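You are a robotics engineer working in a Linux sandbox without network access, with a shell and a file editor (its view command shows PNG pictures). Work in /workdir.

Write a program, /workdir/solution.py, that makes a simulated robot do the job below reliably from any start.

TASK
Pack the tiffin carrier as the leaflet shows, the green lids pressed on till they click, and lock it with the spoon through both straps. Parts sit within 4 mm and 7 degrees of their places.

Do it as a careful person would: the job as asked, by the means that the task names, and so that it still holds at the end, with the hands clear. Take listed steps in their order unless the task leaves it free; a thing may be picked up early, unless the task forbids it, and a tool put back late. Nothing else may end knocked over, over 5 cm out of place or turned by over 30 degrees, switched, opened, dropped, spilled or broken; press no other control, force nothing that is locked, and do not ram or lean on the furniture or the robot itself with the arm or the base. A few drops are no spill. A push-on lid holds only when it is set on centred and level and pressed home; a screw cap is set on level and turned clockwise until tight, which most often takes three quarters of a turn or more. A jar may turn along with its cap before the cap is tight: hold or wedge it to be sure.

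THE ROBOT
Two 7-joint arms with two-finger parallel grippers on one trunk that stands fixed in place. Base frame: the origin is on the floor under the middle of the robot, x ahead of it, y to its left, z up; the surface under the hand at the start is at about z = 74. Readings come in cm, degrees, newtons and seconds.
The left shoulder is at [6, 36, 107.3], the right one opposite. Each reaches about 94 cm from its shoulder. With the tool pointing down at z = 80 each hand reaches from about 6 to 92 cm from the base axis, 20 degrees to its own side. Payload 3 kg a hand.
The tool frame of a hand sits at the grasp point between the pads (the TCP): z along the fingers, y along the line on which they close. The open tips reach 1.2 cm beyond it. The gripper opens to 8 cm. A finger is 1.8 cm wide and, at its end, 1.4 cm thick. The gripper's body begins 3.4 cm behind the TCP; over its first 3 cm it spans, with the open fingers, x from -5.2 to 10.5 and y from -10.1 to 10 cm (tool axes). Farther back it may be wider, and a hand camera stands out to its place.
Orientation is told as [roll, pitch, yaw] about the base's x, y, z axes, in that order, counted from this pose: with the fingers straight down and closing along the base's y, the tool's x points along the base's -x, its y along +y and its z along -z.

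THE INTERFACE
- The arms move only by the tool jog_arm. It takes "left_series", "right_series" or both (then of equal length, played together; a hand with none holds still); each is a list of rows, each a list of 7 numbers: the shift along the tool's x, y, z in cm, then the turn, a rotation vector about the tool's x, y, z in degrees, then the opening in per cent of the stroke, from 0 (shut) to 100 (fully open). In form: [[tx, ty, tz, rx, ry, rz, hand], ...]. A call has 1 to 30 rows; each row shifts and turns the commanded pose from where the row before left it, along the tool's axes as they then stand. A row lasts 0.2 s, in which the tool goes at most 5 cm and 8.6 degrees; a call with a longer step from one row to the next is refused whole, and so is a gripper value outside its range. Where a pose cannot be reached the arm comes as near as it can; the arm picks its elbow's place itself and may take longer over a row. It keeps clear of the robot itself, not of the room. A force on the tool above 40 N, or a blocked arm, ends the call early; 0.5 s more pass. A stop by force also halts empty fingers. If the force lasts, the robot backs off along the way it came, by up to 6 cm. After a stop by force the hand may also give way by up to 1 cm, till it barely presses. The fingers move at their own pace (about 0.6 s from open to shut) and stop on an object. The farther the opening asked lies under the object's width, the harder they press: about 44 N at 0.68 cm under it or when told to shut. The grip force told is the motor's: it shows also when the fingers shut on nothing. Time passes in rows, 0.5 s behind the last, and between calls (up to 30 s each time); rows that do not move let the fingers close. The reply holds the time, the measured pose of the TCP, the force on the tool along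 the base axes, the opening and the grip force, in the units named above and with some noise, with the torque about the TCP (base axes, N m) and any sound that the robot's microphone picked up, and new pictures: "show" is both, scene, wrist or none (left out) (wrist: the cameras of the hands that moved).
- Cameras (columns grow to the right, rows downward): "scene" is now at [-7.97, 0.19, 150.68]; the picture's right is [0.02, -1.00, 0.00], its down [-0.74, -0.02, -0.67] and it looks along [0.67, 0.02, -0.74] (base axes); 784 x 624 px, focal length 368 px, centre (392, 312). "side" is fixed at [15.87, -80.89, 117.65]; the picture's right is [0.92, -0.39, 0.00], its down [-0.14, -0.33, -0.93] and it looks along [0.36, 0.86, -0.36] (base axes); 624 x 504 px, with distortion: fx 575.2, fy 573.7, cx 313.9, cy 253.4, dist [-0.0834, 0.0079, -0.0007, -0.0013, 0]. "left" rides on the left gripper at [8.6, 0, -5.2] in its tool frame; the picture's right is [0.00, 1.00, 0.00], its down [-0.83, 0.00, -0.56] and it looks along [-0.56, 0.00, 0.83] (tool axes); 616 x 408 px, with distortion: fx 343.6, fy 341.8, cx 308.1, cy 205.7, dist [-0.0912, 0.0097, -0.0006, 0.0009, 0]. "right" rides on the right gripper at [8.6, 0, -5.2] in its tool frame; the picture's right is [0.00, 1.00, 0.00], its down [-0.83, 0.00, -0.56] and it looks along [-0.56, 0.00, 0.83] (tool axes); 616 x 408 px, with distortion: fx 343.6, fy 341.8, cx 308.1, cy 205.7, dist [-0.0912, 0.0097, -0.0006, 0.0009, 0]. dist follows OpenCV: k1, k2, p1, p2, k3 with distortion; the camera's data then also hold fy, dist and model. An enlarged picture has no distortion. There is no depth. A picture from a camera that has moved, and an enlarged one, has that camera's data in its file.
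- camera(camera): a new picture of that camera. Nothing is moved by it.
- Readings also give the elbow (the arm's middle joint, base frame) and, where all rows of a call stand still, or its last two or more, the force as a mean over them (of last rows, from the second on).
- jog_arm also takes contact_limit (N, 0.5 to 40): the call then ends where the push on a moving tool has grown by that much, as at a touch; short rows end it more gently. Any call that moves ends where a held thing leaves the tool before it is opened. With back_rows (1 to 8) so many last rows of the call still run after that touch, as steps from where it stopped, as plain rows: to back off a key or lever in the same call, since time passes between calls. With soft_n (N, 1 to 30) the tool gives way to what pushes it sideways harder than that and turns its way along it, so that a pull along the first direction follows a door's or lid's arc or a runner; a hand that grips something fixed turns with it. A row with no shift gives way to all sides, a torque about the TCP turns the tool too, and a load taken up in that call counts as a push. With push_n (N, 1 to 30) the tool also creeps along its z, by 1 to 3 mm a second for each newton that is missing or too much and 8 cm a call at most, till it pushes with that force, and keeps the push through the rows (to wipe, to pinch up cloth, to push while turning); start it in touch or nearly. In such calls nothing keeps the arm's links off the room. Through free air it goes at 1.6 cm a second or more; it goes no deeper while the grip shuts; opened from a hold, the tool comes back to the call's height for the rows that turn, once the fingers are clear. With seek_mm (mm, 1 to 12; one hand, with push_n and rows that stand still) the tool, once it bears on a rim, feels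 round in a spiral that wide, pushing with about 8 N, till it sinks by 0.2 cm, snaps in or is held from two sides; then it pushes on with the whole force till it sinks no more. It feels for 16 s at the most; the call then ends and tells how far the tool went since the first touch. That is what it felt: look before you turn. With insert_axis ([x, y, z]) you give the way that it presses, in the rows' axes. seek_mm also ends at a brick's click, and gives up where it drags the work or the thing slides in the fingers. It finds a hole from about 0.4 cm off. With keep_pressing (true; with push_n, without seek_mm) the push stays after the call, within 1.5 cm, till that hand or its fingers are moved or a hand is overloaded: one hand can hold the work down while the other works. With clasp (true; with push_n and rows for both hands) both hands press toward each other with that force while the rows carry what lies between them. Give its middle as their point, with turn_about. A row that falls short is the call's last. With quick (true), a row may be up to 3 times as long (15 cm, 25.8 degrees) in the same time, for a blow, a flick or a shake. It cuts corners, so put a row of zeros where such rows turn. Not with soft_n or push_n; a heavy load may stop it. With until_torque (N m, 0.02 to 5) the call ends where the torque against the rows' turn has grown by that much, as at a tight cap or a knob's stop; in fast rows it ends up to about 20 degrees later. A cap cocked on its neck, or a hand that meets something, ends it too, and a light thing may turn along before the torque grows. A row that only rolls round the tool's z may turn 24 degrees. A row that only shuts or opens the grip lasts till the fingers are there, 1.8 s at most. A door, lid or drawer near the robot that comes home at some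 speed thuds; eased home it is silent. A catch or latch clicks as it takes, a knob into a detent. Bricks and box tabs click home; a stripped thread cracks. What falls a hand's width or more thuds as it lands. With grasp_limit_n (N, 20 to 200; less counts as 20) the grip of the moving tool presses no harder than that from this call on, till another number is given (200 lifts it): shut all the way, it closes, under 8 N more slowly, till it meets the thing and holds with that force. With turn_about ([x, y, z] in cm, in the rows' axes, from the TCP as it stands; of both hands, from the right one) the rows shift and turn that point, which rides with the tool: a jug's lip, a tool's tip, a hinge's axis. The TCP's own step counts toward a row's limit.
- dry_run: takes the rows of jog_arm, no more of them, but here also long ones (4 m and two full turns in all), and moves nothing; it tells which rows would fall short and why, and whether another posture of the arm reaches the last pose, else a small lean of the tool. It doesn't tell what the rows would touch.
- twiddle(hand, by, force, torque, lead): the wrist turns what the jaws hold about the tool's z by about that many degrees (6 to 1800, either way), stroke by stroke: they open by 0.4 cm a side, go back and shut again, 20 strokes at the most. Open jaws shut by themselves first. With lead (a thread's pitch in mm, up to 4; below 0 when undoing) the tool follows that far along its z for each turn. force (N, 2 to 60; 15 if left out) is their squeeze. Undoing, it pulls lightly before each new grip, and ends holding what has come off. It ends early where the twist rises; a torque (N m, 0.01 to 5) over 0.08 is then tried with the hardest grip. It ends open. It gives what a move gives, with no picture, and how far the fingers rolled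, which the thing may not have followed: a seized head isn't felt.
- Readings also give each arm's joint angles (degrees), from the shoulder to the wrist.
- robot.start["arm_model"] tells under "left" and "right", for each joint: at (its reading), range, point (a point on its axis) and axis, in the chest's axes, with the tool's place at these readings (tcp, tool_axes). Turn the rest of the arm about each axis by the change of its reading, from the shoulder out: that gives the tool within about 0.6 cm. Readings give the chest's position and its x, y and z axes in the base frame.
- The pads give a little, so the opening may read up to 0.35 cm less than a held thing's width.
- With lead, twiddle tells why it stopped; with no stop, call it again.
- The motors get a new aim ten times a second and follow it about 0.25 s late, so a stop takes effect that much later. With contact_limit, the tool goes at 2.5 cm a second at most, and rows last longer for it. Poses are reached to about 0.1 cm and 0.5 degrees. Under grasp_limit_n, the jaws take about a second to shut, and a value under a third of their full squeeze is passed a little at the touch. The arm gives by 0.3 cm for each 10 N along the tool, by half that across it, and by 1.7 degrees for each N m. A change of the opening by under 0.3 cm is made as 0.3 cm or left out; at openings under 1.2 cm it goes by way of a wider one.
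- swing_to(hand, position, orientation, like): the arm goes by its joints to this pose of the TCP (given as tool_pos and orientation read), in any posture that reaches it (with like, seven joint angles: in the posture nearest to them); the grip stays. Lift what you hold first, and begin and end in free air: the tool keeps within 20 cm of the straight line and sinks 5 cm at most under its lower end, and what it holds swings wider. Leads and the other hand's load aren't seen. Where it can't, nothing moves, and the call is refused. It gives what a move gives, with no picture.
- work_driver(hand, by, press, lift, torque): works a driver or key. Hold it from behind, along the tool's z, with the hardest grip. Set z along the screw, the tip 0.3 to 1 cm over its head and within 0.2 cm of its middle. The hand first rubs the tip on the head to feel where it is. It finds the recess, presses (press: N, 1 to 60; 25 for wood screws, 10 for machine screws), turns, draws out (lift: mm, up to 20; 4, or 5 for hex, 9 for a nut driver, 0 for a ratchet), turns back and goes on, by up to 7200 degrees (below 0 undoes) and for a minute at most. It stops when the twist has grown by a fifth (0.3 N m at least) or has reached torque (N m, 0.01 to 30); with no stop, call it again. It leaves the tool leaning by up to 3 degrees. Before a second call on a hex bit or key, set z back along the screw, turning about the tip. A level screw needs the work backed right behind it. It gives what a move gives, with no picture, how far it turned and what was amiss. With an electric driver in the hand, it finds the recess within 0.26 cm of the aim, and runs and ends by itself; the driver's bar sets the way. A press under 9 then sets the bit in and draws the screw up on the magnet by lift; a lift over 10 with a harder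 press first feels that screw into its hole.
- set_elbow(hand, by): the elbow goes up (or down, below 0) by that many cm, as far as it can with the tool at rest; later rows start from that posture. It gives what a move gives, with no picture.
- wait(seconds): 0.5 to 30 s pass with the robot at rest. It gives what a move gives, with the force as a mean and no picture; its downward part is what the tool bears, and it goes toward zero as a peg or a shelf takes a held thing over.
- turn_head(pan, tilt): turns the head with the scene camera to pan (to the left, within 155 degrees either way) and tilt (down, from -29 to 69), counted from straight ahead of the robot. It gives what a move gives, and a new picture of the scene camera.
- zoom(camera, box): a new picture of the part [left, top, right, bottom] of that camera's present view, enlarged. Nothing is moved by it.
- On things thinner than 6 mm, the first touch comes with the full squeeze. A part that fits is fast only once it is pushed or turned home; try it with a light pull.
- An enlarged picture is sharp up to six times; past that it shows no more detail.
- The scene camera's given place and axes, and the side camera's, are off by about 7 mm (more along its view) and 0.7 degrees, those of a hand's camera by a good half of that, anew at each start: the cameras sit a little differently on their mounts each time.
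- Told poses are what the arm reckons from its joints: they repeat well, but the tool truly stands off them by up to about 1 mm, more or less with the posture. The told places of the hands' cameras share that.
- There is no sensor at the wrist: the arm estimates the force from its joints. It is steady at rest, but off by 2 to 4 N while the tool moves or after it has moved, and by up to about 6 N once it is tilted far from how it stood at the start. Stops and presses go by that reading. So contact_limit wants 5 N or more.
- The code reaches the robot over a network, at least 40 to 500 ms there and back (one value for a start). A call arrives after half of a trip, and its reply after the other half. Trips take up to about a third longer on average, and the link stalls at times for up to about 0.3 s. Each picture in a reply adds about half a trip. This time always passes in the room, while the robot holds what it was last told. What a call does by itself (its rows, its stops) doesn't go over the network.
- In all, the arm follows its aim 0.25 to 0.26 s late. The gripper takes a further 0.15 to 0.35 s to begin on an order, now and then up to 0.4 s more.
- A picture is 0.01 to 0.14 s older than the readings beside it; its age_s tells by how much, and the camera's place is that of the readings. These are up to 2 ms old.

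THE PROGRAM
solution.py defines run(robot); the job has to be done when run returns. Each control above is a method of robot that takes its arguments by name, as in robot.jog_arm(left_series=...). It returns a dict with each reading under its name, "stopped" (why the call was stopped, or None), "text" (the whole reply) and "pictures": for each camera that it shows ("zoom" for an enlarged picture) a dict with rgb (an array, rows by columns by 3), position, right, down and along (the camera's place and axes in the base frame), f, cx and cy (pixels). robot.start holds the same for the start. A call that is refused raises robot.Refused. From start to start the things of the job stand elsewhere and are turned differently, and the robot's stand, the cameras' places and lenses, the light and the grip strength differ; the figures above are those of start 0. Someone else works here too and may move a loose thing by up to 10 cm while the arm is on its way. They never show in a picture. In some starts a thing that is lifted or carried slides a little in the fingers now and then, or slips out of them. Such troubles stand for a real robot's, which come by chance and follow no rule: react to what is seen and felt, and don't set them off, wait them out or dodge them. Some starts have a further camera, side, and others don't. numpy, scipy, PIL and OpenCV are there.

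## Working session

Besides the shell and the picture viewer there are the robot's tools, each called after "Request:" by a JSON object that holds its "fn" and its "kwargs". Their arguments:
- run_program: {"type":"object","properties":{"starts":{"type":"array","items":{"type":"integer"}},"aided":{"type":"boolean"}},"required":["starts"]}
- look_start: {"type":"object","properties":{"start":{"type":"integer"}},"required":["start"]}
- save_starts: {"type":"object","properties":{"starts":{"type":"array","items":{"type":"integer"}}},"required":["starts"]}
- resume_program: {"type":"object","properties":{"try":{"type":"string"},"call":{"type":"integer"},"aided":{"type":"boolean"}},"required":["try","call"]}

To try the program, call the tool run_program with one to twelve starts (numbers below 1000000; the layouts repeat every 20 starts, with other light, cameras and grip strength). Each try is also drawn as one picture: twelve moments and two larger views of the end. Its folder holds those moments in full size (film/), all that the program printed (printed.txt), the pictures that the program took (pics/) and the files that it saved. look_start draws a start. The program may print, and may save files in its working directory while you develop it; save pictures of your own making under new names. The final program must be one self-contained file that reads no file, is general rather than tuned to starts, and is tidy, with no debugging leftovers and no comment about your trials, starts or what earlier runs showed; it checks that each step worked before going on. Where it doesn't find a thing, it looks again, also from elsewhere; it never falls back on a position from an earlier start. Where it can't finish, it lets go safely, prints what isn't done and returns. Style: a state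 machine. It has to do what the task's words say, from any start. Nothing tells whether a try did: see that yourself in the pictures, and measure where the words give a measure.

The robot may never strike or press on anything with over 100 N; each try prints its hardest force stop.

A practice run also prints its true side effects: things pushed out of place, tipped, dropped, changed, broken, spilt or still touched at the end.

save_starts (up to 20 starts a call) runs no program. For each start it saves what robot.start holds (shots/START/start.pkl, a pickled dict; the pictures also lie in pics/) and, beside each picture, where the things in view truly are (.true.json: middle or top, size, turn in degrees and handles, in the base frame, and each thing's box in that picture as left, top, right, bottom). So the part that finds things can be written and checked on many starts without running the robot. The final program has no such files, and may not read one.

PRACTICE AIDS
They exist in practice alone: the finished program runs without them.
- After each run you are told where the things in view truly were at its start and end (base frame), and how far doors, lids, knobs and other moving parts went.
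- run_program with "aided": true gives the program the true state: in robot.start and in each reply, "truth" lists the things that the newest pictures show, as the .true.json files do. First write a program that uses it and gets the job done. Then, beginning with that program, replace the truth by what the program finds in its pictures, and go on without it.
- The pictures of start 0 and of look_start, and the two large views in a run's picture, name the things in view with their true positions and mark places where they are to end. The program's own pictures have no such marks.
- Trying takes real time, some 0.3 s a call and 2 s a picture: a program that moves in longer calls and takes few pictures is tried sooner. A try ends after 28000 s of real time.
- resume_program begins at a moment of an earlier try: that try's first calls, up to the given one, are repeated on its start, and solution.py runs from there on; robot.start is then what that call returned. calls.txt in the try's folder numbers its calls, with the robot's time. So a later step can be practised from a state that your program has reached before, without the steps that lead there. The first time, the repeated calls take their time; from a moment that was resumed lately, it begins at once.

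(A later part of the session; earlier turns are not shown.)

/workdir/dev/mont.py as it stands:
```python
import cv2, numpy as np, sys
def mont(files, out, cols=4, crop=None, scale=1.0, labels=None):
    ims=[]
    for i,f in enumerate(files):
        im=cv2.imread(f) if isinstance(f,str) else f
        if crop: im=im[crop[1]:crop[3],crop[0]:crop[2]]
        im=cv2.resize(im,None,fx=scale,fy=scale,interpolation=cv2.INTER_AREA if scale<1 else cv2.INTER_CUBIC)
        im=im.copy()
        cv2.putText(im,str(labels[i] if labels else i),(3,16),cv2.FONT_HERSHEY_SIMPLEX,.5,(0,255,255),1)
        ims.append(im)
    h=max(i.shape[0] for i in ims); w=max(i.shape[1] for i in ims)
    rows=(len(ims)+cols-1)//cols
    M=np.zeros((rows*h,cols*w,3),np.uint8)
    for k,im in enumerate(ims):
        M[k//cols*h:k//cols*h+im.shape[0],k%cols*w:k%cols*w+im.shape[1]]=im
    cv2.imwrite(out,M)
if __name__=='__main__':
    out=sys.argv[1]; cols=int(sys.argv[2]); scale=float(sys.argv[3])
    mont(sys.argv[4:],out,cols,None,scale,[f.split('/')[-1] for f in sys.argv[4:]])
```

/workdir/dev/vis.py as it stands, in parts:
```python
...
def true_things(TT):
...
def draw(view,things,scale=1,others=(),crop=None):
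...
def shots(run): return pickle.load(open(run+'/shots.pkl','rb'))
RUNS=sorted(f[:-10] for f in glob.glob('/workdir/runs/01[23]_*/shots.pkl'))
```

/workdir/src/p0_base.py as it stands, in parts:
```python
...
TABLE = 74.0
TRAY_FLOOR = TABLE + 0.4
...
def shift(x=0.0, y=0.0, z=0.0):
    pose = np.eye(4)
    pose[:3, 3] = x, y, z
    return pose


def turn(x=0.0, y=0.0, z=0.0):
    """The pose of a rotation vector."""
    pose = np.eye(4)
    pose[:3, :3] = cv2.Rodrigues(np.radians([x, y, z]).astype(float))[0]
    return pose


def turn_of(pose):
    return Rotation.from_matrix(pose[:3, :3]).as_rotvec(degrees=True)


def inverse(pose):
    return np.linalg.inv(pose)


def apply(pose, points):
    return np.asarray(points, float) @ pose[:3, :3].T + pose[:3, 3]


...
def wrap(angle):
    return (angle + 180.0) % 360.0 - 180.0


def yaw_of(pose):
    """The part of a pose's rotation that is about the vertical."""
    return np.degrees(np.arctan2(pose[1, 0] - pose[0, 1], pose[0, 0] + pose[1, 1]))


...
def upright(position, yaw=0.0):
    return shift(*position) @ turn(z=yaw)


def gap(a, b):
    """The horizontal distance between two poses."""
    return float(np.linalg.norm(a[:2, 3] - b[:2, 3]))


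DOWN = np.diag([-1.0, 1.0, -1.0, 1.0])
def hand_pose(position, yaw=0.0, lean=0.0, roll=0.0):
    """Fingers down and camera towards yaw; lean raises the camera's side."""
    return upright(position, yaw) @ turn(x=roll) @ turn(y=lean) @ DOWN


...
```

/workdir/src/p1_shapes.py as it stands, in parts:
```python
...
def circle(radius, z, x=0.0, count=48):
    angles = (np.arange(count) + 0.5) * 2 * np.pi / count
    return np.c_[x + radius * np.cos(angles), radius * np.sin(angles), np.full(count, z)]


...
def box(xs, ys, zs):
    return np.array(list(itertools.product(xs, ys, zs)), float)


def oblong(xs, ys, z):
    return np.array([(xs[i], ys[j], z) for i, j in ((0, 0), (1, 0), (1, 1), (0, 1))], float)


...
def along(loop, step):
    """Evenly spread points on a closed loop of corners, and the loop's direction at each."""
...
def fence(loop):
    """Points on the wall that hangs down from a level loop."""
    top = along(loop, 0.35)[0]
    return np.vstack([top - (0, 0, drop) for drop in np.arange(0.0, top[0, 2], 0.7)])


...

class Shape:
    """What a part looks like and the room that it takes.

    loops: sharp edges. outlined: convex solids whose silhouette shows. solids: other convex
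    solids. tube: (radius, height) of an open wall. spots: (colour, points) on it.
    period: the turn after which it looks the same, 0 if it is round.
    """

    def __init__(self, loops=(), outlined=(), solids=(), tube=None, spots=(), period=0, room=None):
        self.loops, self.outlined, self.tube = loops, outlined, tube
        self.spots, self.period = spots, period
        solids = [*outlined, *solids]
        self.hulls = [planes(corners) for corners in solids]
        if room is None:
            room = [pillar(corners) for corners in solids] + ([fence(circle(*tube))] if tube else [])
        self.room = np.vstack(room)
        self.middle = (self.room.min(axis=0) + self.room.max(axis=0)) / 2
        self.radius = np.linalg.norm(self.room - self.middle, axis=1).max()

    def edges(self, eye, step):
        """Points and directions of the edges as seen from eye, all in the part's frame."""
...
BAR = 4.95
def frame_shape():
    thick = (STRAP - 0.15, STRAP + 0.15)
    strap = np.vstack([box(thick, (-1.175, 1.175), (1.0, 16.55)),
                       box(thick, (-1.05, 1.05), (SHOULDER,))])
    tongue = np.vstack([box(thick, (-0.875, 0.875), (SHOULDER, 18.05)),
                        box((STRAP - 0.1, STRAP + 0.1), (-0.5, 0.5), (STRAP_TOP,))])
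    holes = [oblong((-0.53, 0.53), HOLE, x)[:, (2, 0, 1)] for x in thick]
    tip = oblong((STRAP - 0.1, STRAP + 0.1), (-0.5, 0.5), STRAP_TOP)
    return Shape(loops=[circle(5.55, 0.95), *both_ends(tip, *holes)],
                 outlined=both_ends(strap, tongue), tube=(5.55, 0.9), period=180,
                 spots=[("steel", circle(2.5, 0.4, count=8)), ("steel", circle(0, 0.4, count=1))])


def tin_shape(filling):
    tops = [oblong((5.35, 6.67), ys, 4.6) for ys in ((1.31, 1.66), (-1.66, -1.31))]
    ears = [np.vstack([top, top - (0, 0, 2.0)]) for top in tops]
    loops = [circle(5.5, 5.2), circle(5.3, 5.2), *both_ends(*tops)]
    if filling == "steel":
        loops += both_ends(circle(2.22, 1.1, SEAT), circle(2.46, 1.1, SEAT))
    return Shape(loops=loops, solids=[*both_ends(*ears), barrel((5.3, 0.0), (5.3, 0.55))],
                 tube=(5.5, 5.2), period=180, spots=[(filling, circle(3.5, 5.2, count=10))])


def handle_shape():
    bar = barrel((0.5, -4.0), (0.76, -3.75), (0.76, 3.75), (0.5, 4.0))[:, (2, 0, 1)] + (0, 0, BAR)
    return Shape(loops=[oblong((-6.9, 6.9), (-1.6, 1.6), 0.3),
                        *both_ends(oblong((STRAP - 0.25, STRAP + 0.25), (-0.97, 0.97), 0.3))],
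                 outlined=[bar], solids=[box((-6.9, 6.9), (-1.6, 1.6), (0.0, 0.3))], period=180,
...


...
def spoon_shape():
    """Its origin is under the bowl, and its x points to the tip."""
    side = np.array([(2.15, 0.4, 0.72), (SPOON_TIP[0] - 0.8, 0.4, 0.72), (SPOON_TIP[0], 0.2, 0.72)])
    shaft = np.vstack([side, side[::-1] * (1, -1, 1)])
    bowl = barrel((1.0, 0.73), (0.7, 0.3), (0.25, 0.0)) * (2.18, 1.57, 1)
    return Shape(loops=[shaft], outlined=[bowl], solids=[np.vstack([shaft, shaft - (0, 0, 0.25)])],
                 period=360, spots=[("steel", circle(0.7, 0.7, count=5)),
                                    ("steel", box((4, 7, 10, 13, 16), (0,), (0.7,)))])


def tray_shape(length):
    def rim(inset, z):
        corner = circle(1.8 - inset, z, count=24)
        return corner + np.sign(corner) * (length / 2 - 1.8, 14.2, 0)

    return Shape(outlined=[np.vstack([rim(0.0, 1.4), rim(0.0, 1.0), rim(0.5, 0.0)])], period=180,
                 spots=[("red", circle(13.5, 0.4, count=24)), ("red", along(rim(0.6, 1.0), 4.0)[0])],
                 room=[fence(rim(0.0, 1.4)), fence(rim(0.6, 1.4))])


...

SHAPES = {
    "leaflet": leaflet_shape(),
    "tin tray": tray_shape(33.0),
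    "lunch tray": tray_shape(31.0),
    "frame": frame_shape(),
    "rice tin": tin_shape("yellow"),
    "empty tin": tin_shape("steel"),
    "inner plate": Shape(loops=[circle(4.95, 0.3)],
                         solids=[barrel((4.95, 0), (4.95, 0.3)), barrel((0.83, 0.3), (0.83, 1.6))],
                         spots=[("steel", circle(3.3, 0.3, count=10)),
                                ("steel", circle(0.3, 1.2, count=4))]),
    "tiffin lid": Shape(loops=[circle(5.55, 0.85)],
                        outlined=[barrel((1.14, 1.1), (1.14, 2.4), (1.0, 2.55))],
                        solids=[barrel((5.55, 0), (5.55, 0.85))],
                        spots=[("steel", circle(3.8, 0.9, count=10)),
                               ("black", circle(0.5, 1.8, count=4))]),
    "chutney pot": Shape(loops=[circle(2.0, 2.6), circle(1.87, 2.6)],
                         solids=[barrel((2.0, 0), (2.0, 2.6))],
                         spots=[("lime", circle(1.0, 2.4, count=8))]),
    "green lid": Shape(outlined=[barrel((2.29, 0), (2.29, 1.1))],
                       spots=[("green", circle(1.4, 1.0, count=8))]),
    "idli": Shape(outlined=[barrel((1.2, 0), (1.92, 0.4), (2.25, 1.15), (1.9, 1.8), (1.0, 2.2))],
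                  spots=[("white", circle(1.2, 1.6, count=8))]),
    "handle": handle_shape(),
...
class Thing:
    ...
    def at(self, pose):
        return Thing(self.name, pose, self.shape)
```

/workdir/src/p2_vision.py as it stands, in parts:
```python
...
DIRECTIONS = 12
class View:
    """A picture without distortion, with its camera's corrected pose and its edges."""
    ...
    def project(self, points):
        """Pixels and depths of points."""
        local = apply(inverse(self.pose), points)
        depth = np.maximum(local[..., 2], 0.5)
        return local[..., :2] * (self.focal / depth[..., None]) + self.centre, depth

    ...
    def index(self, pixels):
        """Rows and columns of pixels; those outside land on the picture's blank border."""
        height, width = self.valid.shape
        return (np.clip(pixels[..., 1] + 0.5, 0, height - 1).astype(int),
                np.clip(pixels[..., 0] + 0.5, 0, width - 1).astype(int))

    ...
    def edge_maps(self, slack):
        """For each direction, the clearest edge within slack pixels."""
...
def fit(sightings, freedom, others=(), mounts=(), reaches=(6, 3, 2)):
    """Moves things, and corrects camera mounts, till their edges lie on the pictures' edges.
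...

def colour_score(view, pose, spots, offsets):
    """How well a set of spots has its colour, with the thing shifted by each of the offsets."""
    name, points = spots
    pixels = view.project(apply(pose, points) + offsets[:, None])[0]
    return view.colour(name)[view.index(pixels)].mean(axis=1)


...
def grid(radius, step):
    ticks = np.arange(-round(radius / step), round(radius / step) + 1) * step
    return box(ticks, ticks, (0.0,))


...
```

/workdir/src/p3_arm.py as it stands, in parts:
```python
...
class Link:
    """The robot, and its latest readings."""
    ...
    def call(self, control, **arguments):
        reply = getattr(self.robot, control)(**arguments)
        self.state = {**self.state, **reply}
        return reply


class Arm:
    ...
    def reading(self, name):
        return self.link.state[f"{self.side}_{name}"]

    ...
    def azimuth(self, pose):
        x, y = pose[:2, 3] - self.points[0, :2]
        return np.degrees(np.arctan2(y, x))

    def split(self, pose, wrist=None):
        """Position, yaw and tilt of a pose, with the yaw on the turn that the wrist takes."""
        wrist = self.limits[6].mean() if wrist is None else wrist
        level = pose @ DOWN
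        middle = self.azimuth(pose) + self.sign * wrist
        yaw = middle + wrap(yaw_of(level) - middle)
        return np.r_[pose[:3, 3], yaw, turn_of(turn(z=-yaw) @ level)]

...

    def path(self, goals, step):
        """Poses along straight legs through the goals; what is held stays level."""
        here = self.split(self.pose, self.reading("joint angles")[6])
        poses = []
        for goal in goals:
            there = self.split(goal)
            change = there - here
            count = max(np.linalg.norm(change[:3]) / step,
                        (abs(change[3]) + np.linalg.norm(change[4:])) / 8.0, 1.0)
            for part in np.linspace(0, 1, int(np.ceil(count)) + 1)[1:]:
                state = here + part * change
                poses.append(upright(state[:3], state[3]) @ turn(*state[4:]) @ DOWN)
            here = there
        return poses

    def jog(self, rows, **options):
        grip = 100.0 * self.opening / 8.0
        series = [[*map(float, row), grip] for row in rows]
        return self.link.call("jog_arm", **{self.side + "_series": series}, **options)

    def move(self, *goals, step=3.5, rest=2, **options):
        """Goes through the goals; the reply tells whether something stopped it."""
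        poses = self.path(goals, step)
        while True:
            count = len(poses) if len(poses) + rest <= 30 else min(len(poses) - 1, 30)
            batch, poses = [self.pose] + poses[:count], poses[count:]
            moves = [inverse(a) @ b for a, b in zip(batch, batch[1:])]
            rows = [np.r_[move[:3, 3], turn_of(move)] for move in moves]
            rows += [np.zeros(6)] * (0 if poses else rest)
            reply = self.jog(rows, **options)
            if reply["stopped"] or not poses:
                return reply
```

View /workdir/view/a.png

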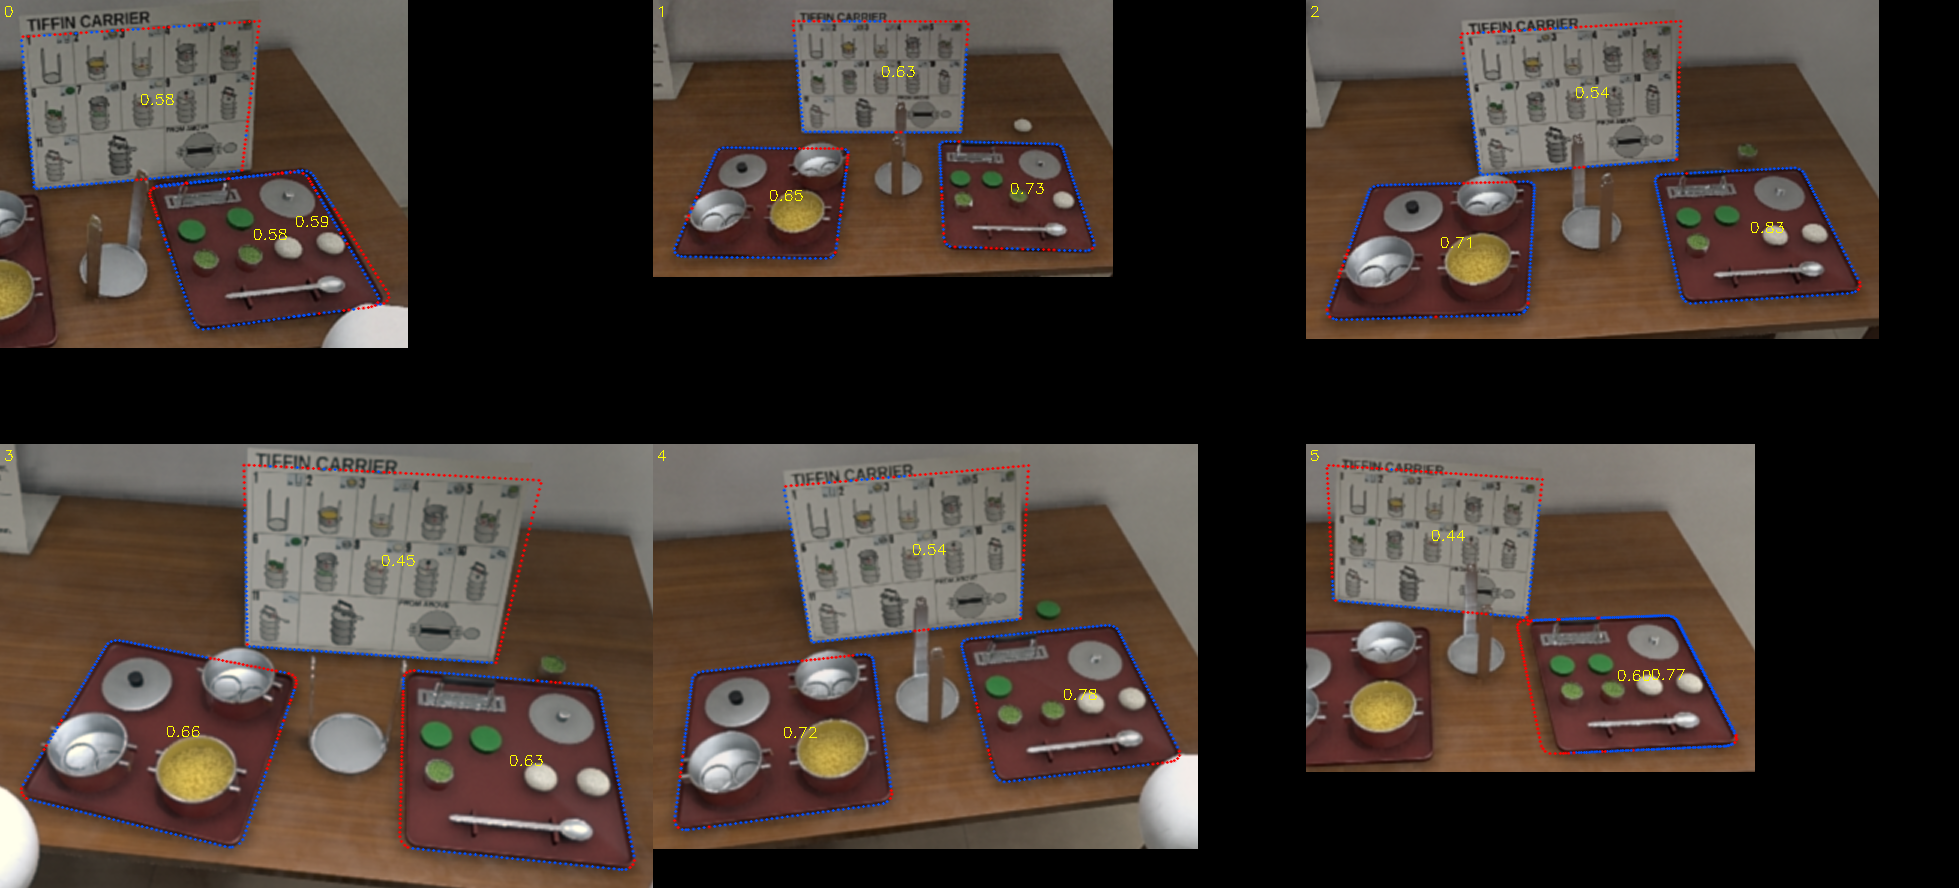

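```bash
cd /workdir; python3 - <<'E'
s=open('src/p1_shapes.py').read()
a=s.index('def tray_shape'); b=s.index('SHAPES = {')
s=s[:a]+'''def tray_shape():
    def rim(inset, z):
        corner = circle(1.8 - inset, z, count=24)
        return corner + np.sign(corner) * (length / 2 - 1.8, 14.2, 0)

    return Shape(outlined=[np.vstack([rim(0.0, 1.4), rim(0.0, 1.0), rim(0.5, 0.0)])], period=180,
                 blob=("red", along(rim(1.2, 0.6), 3.0)[0], along(rim(-1.5, 0.6), 3.0)[0]),
                 room=[fence(rim(0.0, 1.4)), fence(rim(0.6, 1.4))])


def leaflet_shape():
    front = np.array([(-21, -9.65, 0), (21, -9.65, 0), (21, 4.4, 26.5), (-21, 4.4, 26.5)], float)
    levels = [oblong((-21, 21), (14.05 * part - 9.65, 9.65), 26.5 * part)
              for part in np.linspace(0, 1, 24)]
    marks = np.linspace(-19.5, 19.5, 14)
    return Shape(loops=[front], solids=[np.vstack([front, front[:2] * (1, -1, 1)])], period=360,
                 blob=("paper", box(marks, (-8.8,), (1.6,)),
                       np.vstack([box(marks, (-12,), (0,)), box((-23, 23), (-9, -8, -7), (2,))])),
                 room=[along(level, 1.0)[0] for level in levels])


'''.replace('tray_shape()','tray_shape(length)')+s[b:]
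rep=[("spots=(), period=0, room=None):","blob=None, spots=(), period=0,\n                 room=None):"),("self.spots, self.period = spots, period","self.blob, self.spots, self.period = blob, spots, period"),
("""solids. tube: (radius, height) of an open wall. spots: (colour, points) on it.
""","""solids. tube: (radius, height) of an open wall. blob: a colour, points that have it and
    points around that don't. spots: further (colour, points) pairs.
"""),
('''                 spots=[("steel", circle(2.5, 0.4, count=8)), ("steel", circle(0, 0.4, count=1))])''','''                 blob=disc("steel", 5.55, 0.9))'''),
('''spots=[(filling, circle(3.5, 5.2, count=10))])''','''blob=disc(filling, 5.5, 5.2))'''),
('''                 spots=[("black", box((0,), (0,), (BAR,))),
                        ("black", box((-3, -1.5, 1.5, 3), (0,), (BAR,)))])''','''                 blob=("black", circle(0.3, BAR, count=6), circle(2.0, BAR, count=16)),
                 spots=[("black", box((-3, -1.5, 1.5, 3), (0,), (BAR,)))])'''),
('''spots=[("steel", circle(0.7, 0.7, count=5)),
                                    ("steel", box((4, 7, 10, 13, 16), (0,), (0.7,)))])''','''blob=disc("steel", 1.9, 0.7),
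                 spots=[("steel", box((4, 7, 10, 13, 16), (0,), (0.7,)))])'''),
('''                         spots=[("steel", circle(3.3, 0.3, count=10)),
                                ("steel", circle(0.3, 1.2, count=4))]),''','''                         blob=disc("steel", 4.95, 0.3), spots=[("steel", circle(0.3, 1.2, count=4))]),'''),
('''                        spots=[("steel", circle(3.8, 0.9, count=10)),
                               ("black", circle(0.5, 1.8, count=4))]),''','''                        blob=disc("steel", 5.55, 0.9), spots=[("black", circle(0.5, 1.8, count=4))]),'''),
('''spots=[("lime", circle(1.0, 2.4, count=8))]''','''blob=disc("lime", 1.9, 2.6)'''),
('''spots=[("green", circle(1.4, 1.0, count=8))]''','''blob=disc("green", 2.3, 0.8)'''),
('''spots=[("white", circle(1.2, 1.6, count=8))]''','''blob=disc("white", 2.25, 1.4)'''),
('''class Shape:''','''def disc(colour, radius, z):
    inside = np.vstack([circle(0.75 * radius, z, count=12), circle(0.45 * radius, z, count=6)])
    return colour, inside, circle(radius + 1.0, z, count=16)


class Shape:''')]
for a,b in rep:
    assert a in s,a
    s=s.replace(a,b)
open('src/p1_shapes.py','w').write(s)
s=open('src/p2_vision.py').read()
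s=s[:s.index('def colour_score')]+'''def grid(xs, ys, step):
    xs, ys = np.meshgrid(*(np.arange(low, high + step / 2, step) for low, high in (xs, ys)))
    return np.c_[xs.ravel(), ys.ravel(), np.zeros(xs.size)]


def colour_score(view, colour, points, offsets=np.zeros((1, 3))):
    """The share of the points that have the colour, with them shifted by each of the offsets."""
    pixels = view.project(points + offsets[:, None])[0]
    return view.colour(colour)[view.index(pixels)].mean(axis=1)


def blobs(view, thing, count=8):
    """Places on the thing's level where a patch of its colour and size shows, the best first."""
    colour, inside, around = thing.shape.blob
    level = thing.pose.copy()
    level[:2, 3] = 0.0
    places = grid((24, 96), (-72, 60), 0.6)
    scores = colour_score(view, colour, apply(level, inside), places)
    places, scores = places[scores > 0.4], scores[scores > 0.4]
    scores *= 1.0 - colour_score(view, colour, apply(level, around), places)
    found = []
    while len(found) < count and scores.max(initial=0.0) > 0.3:
        best = places[scores.argmax()]
        found.append(shift(*best) @ level)
        scores[np.linalg.norm(places - best, axis=1) < 3.5] = 0.0
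    return found


def sweep(view, thing, others, radius, yaws=(0.0,)):
    """The pose within radius of the thing's, and turned by one of yaws, that suits the edges best."""
    step = radius / 6
    offsets = grid((-radius, radius), (-radius, radius), step)
    distance = np.linalg.norm(thing.pose[:3, 3] - view.pose[:3, 3])
    maps = view.edge_maps(int(np.clip(round(0.5 * step * view.focal / distance), 1, 6)))
    best, pose = -1.0, thing.pose
    for yaw in yaws:
        turned = thing.at(thing.pose @ turn(z=yaw))
        points, _, normals, _ = view.edges(turned, others, 3.0)
        few = slice(None, None, len(points) // 160 + 1)
        bins = np.round(np.arctan2(normals[few, 1], normals[few, 0]) / np.pi * DIRECTIONS)
        pixels = view.project(points[few] + offsets[:, None])[0]
        scores = maps[(bins.astype(int) % DIRECTIONS, *view.index(pixels))].sum(axis=1)
        scores *= (1.0 - 0.05 * (offsets ** 2).sum(axis=1) / radius ** 2) / (len(bins) + 3)
        if scores.max() > best:
            best, pose = scores.max(), shift(*offsets[scores.argmax()]) @ turned.pose
    return pose


def standing(thing, slack=0.4, twist=3.0):
    """The freedom of a thing that stands on a known level."""
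    return [slack, slack, 0.02, 0.02, 0.02, twist if thing.shape.period else 0.01]


def likeness(match):
    """How well a fitted thing's edges and colours show, from 0 to 1."""
    shape, pose = match.thing.shape, match.thing.pose
    colours = [colour_score(match.view, colour, apply(pose, points))[0]
               for colour, points in (shape.blob[:2], *shape.spots)]
    return match.quality * np.prod(0.4 + 0.6 * np.array(colours))


def overlap(a, b):
    """Whether two things would stand in each other."""
    near = a.shape.room[::7]
    spread = np.linalg.norm(apply(a.pose, near)[:, None, :2] - apply(b.pose, b.shape.room[::7])[:, :2], axis=2)
    return (spread.min(axis=1) < 0.4).mean() > 0.25 or gap(a.pose, b.pose) < 3.0


def detect(views, thing, others):
    """Things of this one's kind that stand on its level, as (likeness, thing), the best first."""
    shape = thing.shape
    if shape.radius > 15:
        yaws = np.arange(-24.0, 25.0, 3.0)
    else:
        yaws = np.arange(0.0, shape.period or 1.0, 4.0 if shape.period == 360 else 6.0)
    found = []
    for view in views:
        for pose in blobs(view, thing):
            seed = thing.at(pose)
            if any(covers(view, other, seed) for other in others):
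                continue
            seed.pose = sweep(view, seed, others, 3.0 if shape.radius > 15 or thing.name == "handle" else 1.5, yaws)
            seed.pose = sweep(view, seed, others, 0.8, (-3, -1.5, 0, 1.5, 3) if shape.period else (0,))
            match = fit([(view, seed)], {seed: standing(seed)}, others, reaches=(4, 3))[0]
            found.append((likeness(match), seed))
    return sorted(found, key=lambda pair: -pair[0])


def covers(view, other, thing):
    """Whether the patch that the thing would show is taken up by the other."""
    corners = np.float32(view.project(apply(other.pose, other.shape.room[::5]))[0])
    outline = cv2.convexHull(corners)
    pixels = view.project(apply(thing.pose, thing.shape.blob[1]))[0]
    return np.mean([cv2.pointPolygonTest(outline, tuple(pixel), False) > 0 for pixel in pixels]) > 0.7
'''
a=s.index('def overlap'); b=s.index('def detect'); s=s[:a]+s[b:]
open('src/p2_vision.py','w').write(s)
E
cat > dev/t3.py <<'E'
from vis import *
ORDER=['leaflet','lunch tray','tin tray','rice tin','tiffin lid','chutney pot','green lid','empty tin','frame','inner plate','handle','spoon','idli']
ims=[]
for run in RUNS:
    S=shots(run); base=true_things(S[0]['truth']); mount=np.eye(4)
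    V=[View(s['pic'],mount) for s in S[1:4]]; W=View(S[0]['pic'],mount); line=''; t0=time.time(); got=[]
    for n in ORDER:
        big=n in ORDER[:3]
        z=TABLE if big or n=='frame' else 75.3 if n=='spoon' else TRAY_FLOOR
        C=detect([W] if big else V,Thing(n,upright((0,0,z),-90 if big else 0)),[g for g in got if ('tray' in g.name)==('tray' in n) and g.name!='frame'])
        tr=[b for b in base if b.name==n]
        good=[max([s for s,c in C if gap(c.pose,b.pose)<3],default=0) for b in tr]
        bad=[s for s,c in C if all(gap(c.pose,b.pose)>=3 for b in tr)]
        line+=' %s %s/%.2f'%(''.join(w[:2] for w in n.split()),','.join('%.2f'%g for g in good),max(bad,default=0))
        k=0
        for s,c in C:
            if k<(2 if n in('empty tin','chutney pot','green lid','idli') else 1) and all(gap(c.pose,g.pose)>3 for g in got if g.name==n): got.append(c); k+=1
    print(run[-3:],line.replace('0.','.'),round(time.time()-t0,1),[round(abs(wrap(2*(yaw_of(g.pose)-yaw_of(b.pose))))/2) for g in got for b in base if g.name==b.name and g.shape.period and gap(g.pose,b.pose)<3],flush=True)
    ims.append(draw(W,[g for g in got if g.name in ORDER[:3]],1.5,crop=20))
mont(ims[3:9],'view/a.png',3)
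E
python3 dev/t3.py
```

```text
rt0  le /.42 lutr /.42 titr /.34 riti .00/.62 tili .00/.50 chpo .72,.70/.73 grli .00,.00/.62 emti .00,.00/.57 fr .13/.51 inpl .00/.53 ha .00/.57 sp .85/.21 id .76,.75/.16 10.6 [0]
rt1  le /.60 lutr /.79 titr /.67 riti .74/.09 tili .78/.21 chpo .78,.79/.00 grli .77,.75/.00 emti .60,.53/.22 fr .58/.13 inpl .79/.21 ha .67/.06 sp .88/.28 id .75,.74/.24 11.9 [1, 1, 1, 1, 1, 1]
rt3  le /.52 lutr .00/.46 titr /.56 riti .74/.12 tili .84/.17 chpo .75,.72/.00 grli .63,.61/.00 emti .64,.60/.23 fr .41/.09 inpl .00/.49 ha .56/.11 sp .70/.25 id .74,.00/.74 11.3 [0, 1, 1, 0, 1, 1]
t25  le /.49 lutr .64/.46 titr /.55 riti .44/.15 tili .46/.15 chpo .72,.73/.00 grli .59,.59/.00 emti .49,.41/.27 fr .51/.22 inpl .00/.40 ha .00/.17 sp .81/.27 id .61,.00/.60 15.2 [1, 1, 1, 0, 1, 1]
t27  le /.60 lutr /.74 titr /.58 riti .66/.13 tili .78/.19 chpo .77,.77/.00 grli .75,.75/.00 emti .57,.55/.25 fr .65/.19 inpl .82/.13 ha .62/.16 sp .87/.34 id .76,.76/.26 17.0 [0, 0, 0, 0, 1, 1]
t28  le /.67 lutr /.80 titr /.64 riti .74/.21 tili .86/.21 chpo .75,.67/.00 grli .74,.75/.00 emti .59,.61/.24 fr .64/.23 inpl .87/.35 ha .67/.18 sp .87/.21 id .79,.77/.20 15.6 [1, 1, 1, 1, 1, 0]
t36  le /.68 lutr /.59 titr /.59 riti .80/.13 tili .89/.25 chpo .79,.67/.00 grli .72,.73/.00 emti .63,.65/.27 fr .49/.13 inpl .82/.38 ha .62/.26 sp .85/.53 id .80,.78/.16 13.1 [1, 1, 1, 1, 1, 0]
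t37  le /.65 lutr /.77 titr /.66 riti .78/.11 tili .89/.26 chpo .77,.80/.00 grli .73,.71/.00 emti .64,.57/.22 fr .62/.12 inpl .86/.29 ha .74/.25 sp .86/.16 id .76,.75/.21 14.8 [0, 0, 0, 0, 0, 0]
t38  le /.54 lutr /.72 titr /.54 riti .76/.24 tili .73/.16 chpo .78,.77/.00 grli .73,.74/.00 emti .61,.63/.25 fr .54/.21 inpl .87/.39 ha .57/.19 sp .86/.23 id .74,.77/.22 14.6 [0, 0, 0, 0, 1, 1]
t39  le /.61 lutr /.75 titr /.63 riti .72/.12 tili .86/.21 chpo .78,.75/.00 grli .76,.71/.00 emti .60,.59/.22 fr .59/.19 inpl .87/.42 ha .70/.25 sp .88/.22 id .75,.78/.30 15.6 [1, 1, 1, 0, 1, 0]
```

```bash
cd /workdir; python3 - <<'E'
s=open('src/p3_arm.py').read()
a=s.index('    def path(self'); 
s=s[:a]+'''    def path(self, goals, step):
        """Poses along straight legs through the goals, each with the number of its leg.

        What is held stays level on a leg whose ends hold it level."""
        here = self.split(self.pose, self.reading("joint angles")[6])
        poses = []
        for leg, goal in enumerate(goals):
            there = self.split(goal, self.wrist_for(goal))
            change = there - here
            count = max(np.linalg.norm(change[:3]) / step,
                        (abs(change[3]) + np.linalg.norm(change[4:])) / 8.0, 1.0)
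            for part in np.linspace(0, 1, int(np.ceil(count)) + 1)[1:]:
                state = here + part * change
                poses.append((leg, upright(state[:3], state[3]) @ turn(*state[4:]) @ DOWN))
            here = there
        return poses

    def wrist_for(self, goal):
        return self.force_wrist

    force_wrist = None

    def jog(self, rows, **options):
        grip = 100.0 * self.opening / 8.0
        series = [[*map(float, row), grip] for row in rows]
        return self.link.call("jog_arm", **{self.side + "_series": series}, **options)

    def move(self, *goals, step=3.5, rest=2, **options):
        """Goes through the goals; the reply tells whether something stopped it."""
        for _ in range(8):
            path = self.path(goals, step)
            last = len(path) + rest <= 30
            batch = path if last else path[:min(len(path) - 1, 30)]
            poses = [self.pose] + [pose for _, pose in batch]
            moves = [inverse(a) @ b for a, b in zip(poses, poses[1:])]
            rows = [np.r_[move[:3, 3], turn_of(move)] for move in moves]
            reply = self.jog(rows + [np.zeros(6)] * (rest * last), **options)
            if reply["stopped"] or last:
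                break
            goals = goals[path[len(batch)][0]:]
        return reply
'''
open('src/p3_arm.py','w').write(s)
E
cat > dev/exp2.py <<'E'
import pickle
def run(robot):
    link=Link(robot); L=Arm(link,'left'); R=Arm(link,'right')
    L.move(hand_pose((32,62,108)))
    for pos in ((53,-10,100),(67,0,100)):
        az=R.azimuth(shift(*pos))
        for sgn,ys in ((1,(180,200,215,230,245)),(-1,(-100,-115,-130,-145,-160))):
            R.force_wrist=None; R.move(hand_pose(pos,az+45,15))
            line=''
            for y in ys:
                R.force_wrist=-y; g=hand_pose(pos,az+y,15)
                r=R.move(g,rest=3); e=inverse(g)@R.pose
                line+='\n  %d e %.1f %.1f %s'%(y,np.linalg.norm(e[:3,3]),np.linalg.norm(turn_of(e)),np.round(R.reading('joint angles')).astype(int))
            print(pos,line,r['stopped'] or '')
    R.force_wrist=None; R.move(hand_pose((50,-26,100),10,15)); print(np.round(R.reading('joint angles')))
    a=link.call('camera',camera='right')['pictures']['right']; b=link.call('zoom',camera='right',box=[154,60,462,264])['pictures']['zoom']
    pickle.dump((a,b),open('z.pkl','wb')); print({k:v for k,v in b.items() if k!='rgb'})
E
cat src/p0_base.py src/p3_arm.py dev/exp2.py > solution.py; python3 -c "import solution"
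```

```text
(no output)
```

Request:
{"fn": "run_program", "kwargs": {"starts": [0], "aided": true}}

```text
start 0: the program ran to its end; ended at 90 s after 28 calls; force stops 0; side effects: none; picture: runs/014_start0/film.png
truly, at the start (base frame, cm): tiffin carrier frame middle [61.7, 0.0, 83.3], turned 105.0 degrees; rice tin middle [46.0, 21.1, 77.0], turned -93.0 degrees; small inner plate middle [64.0, -34.5, 75.2], turned -90.0 degrees; empty tiffin tin middle [46.8, 37.5, 77.0], turned -93.0 degrees; empty tiffin tin middle [63.9, 20.8, 77.0], turned -77.0 degrees; tiffin lid middle [62.9, 39.1, 75.6], turned -175.0 degrees; tiffin handle middle [65.8, -18.9, 77.3], turned -90.0 degrees; long locking spoon middle [43.3, -25.8, 75.7], turned -90.0 degrees; chutney pot middle [50.3, -14.7, 75.7], turned -90.0 degrees; small white idli middle [51.8, -29.7, 75.5], turned -90.0 degrees; chutney pot middle [50.3, -22.2, 75.7], turned -90.0 degrees; small white idli middle [51.8, -37.2, 75.5], turned -90.0 degrees; green pot lid middle [58.1, -14.7, 74.9], turned -90.0 degrees; green pot lid middle [73.5, -23.9, 74.5], turned -95.0 degrees; lunch tray middle [54.8, -25.7, 74.9], turned -90.0 degrees; tin tray middle [54.2, 28.9, 74.7], turned -93.0 degrees
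truly, at the end (base frame, cm): tiffin carrier frame middle [61.7, 0.0, 83.3], turned 105.0 degrees; rice tin middle [46.0, 21.1, 77.0], turned -93.0 degrees; small inner plate middle [64.0, -34.5, 75.2], turned -90.0 degrees; empty tiffin tin middle [46.8, 37.5, 77.0], turned -93.0 degrees; empty tiffin tin middle [63.9, 20.8, 77.0], turned -77.0 degrees; tiffin lid middle [62.9, 39.1, 75.6], turned -175.0 degrees; tiffin handle middle [65.8, -18.9, 77.3], turned -90.0 degrees; long locking spoon middle [43.3, -25.8, 75.7], turned -90.0 degrees; chutney pot middle [50.3, -14.7, 75.7], turned -90.0 degrees; small white idli middle [51.8, -29.7, 75.5], turned -90.0 degrees; chutney pot middle [50.3, -22.2, 75.7], turned -90.0 degrees; small white idli middle [51.8, -37.2, 75.5], turned -90.0 degrees; green pot lid middle [58.1, -14.7, 74.9], turned -90.0 degrees; green pot lid middle [73.5, -23.9, 74.5], turned -95.0 degrees; lunch tray middle [54.8, -25.7, 74.9], turned -90.0 degrees; yellow t-shirt middle [60.4, 76.7, 76.8], its own corners (two of the hem, then the upper outer ends) [[58.1, 71.6, 74.1], [52.6, 81.8, 74.2], [52.2, 81.1, 74.2], [65.1, 74.3, 74.1]], the middle of its top edge [66.2, 81.5, 74.5], 19% lying open
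(53, -10, 100) 
  180 e 0.1 0.3 [  15   -2   14  138    1   29 -180]
  200 e 0.1 0.2 [  16   -2   12  137   10   32 -209]
  215 e 0.1 0.1 [ 117  -36  -87  133  -41   43 -189]
  230 e 0.1 0.2 [ 118  -45  -87  130  -46   50 -201]
  245 e 0.1 0.4 [ 122  -65  -84  126  -59   67 -209] 
(53, -10, 100) 
  -100 e 0.1 0.3 [ 140   -6 -114  128   12   49   89]
  -115 e 0.0 0.2 [ 139   -2 -112  130   17   44  100]
  -130 e 0.1 0.2 [ 138    1 -111  133   20   40  113]
  -145 e 0.1 0.3 [122  13 -95 134  35  41 118]
  -160 e 0.1 0.2 [118  39 -95 132  60  53 119] 
(67, 0, 100) 
  180 e 0.1 0.4 [  45   25  -16  100   10   40 -186]
  200 e 0.1 0.1 [  35   25   -6   99   12   43 -208]
  215 e 0.1 0.2 [  -4   32   39   97  -14   46 -209]
  230 e 0.0 0.3 [ -23   52   69   92  -43   60 -209]
  245 e 0.1 4.0 [ -23   97  110   86  -91   96 -209] 
(67, 0, 100) 
  -100 e 0.0 0.3 [-20  55  70  84 -39  69 118]
  -115 e 0.1 0.3 [ -5  36  40  90 -10  56 119]
  -130 e 0.0 0.2 [ 29  27   0  94  16  51 118]
  -145 e 0.0 0.2 [ 68  36 -49  94  44  55 119]
  -160 e 0.1 3.2 [ 86  72 -90  93  86  82 118] 
[  99.   56. -100.  127.   48.   89.  -36.]
{'position': array([ 43.1 , -27.13, 107.15]), 'right': array([-0.1717,  0.9851,  0.001 ]), 'down': array([0.9296, 0.1617, 0.3312]), 'along': array([ 0.3261,  0.0578, -0.9436]), 'f': 663.0, 'cx': 308.6, 'cy': 293.9, 'age_s': 0.029}
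```

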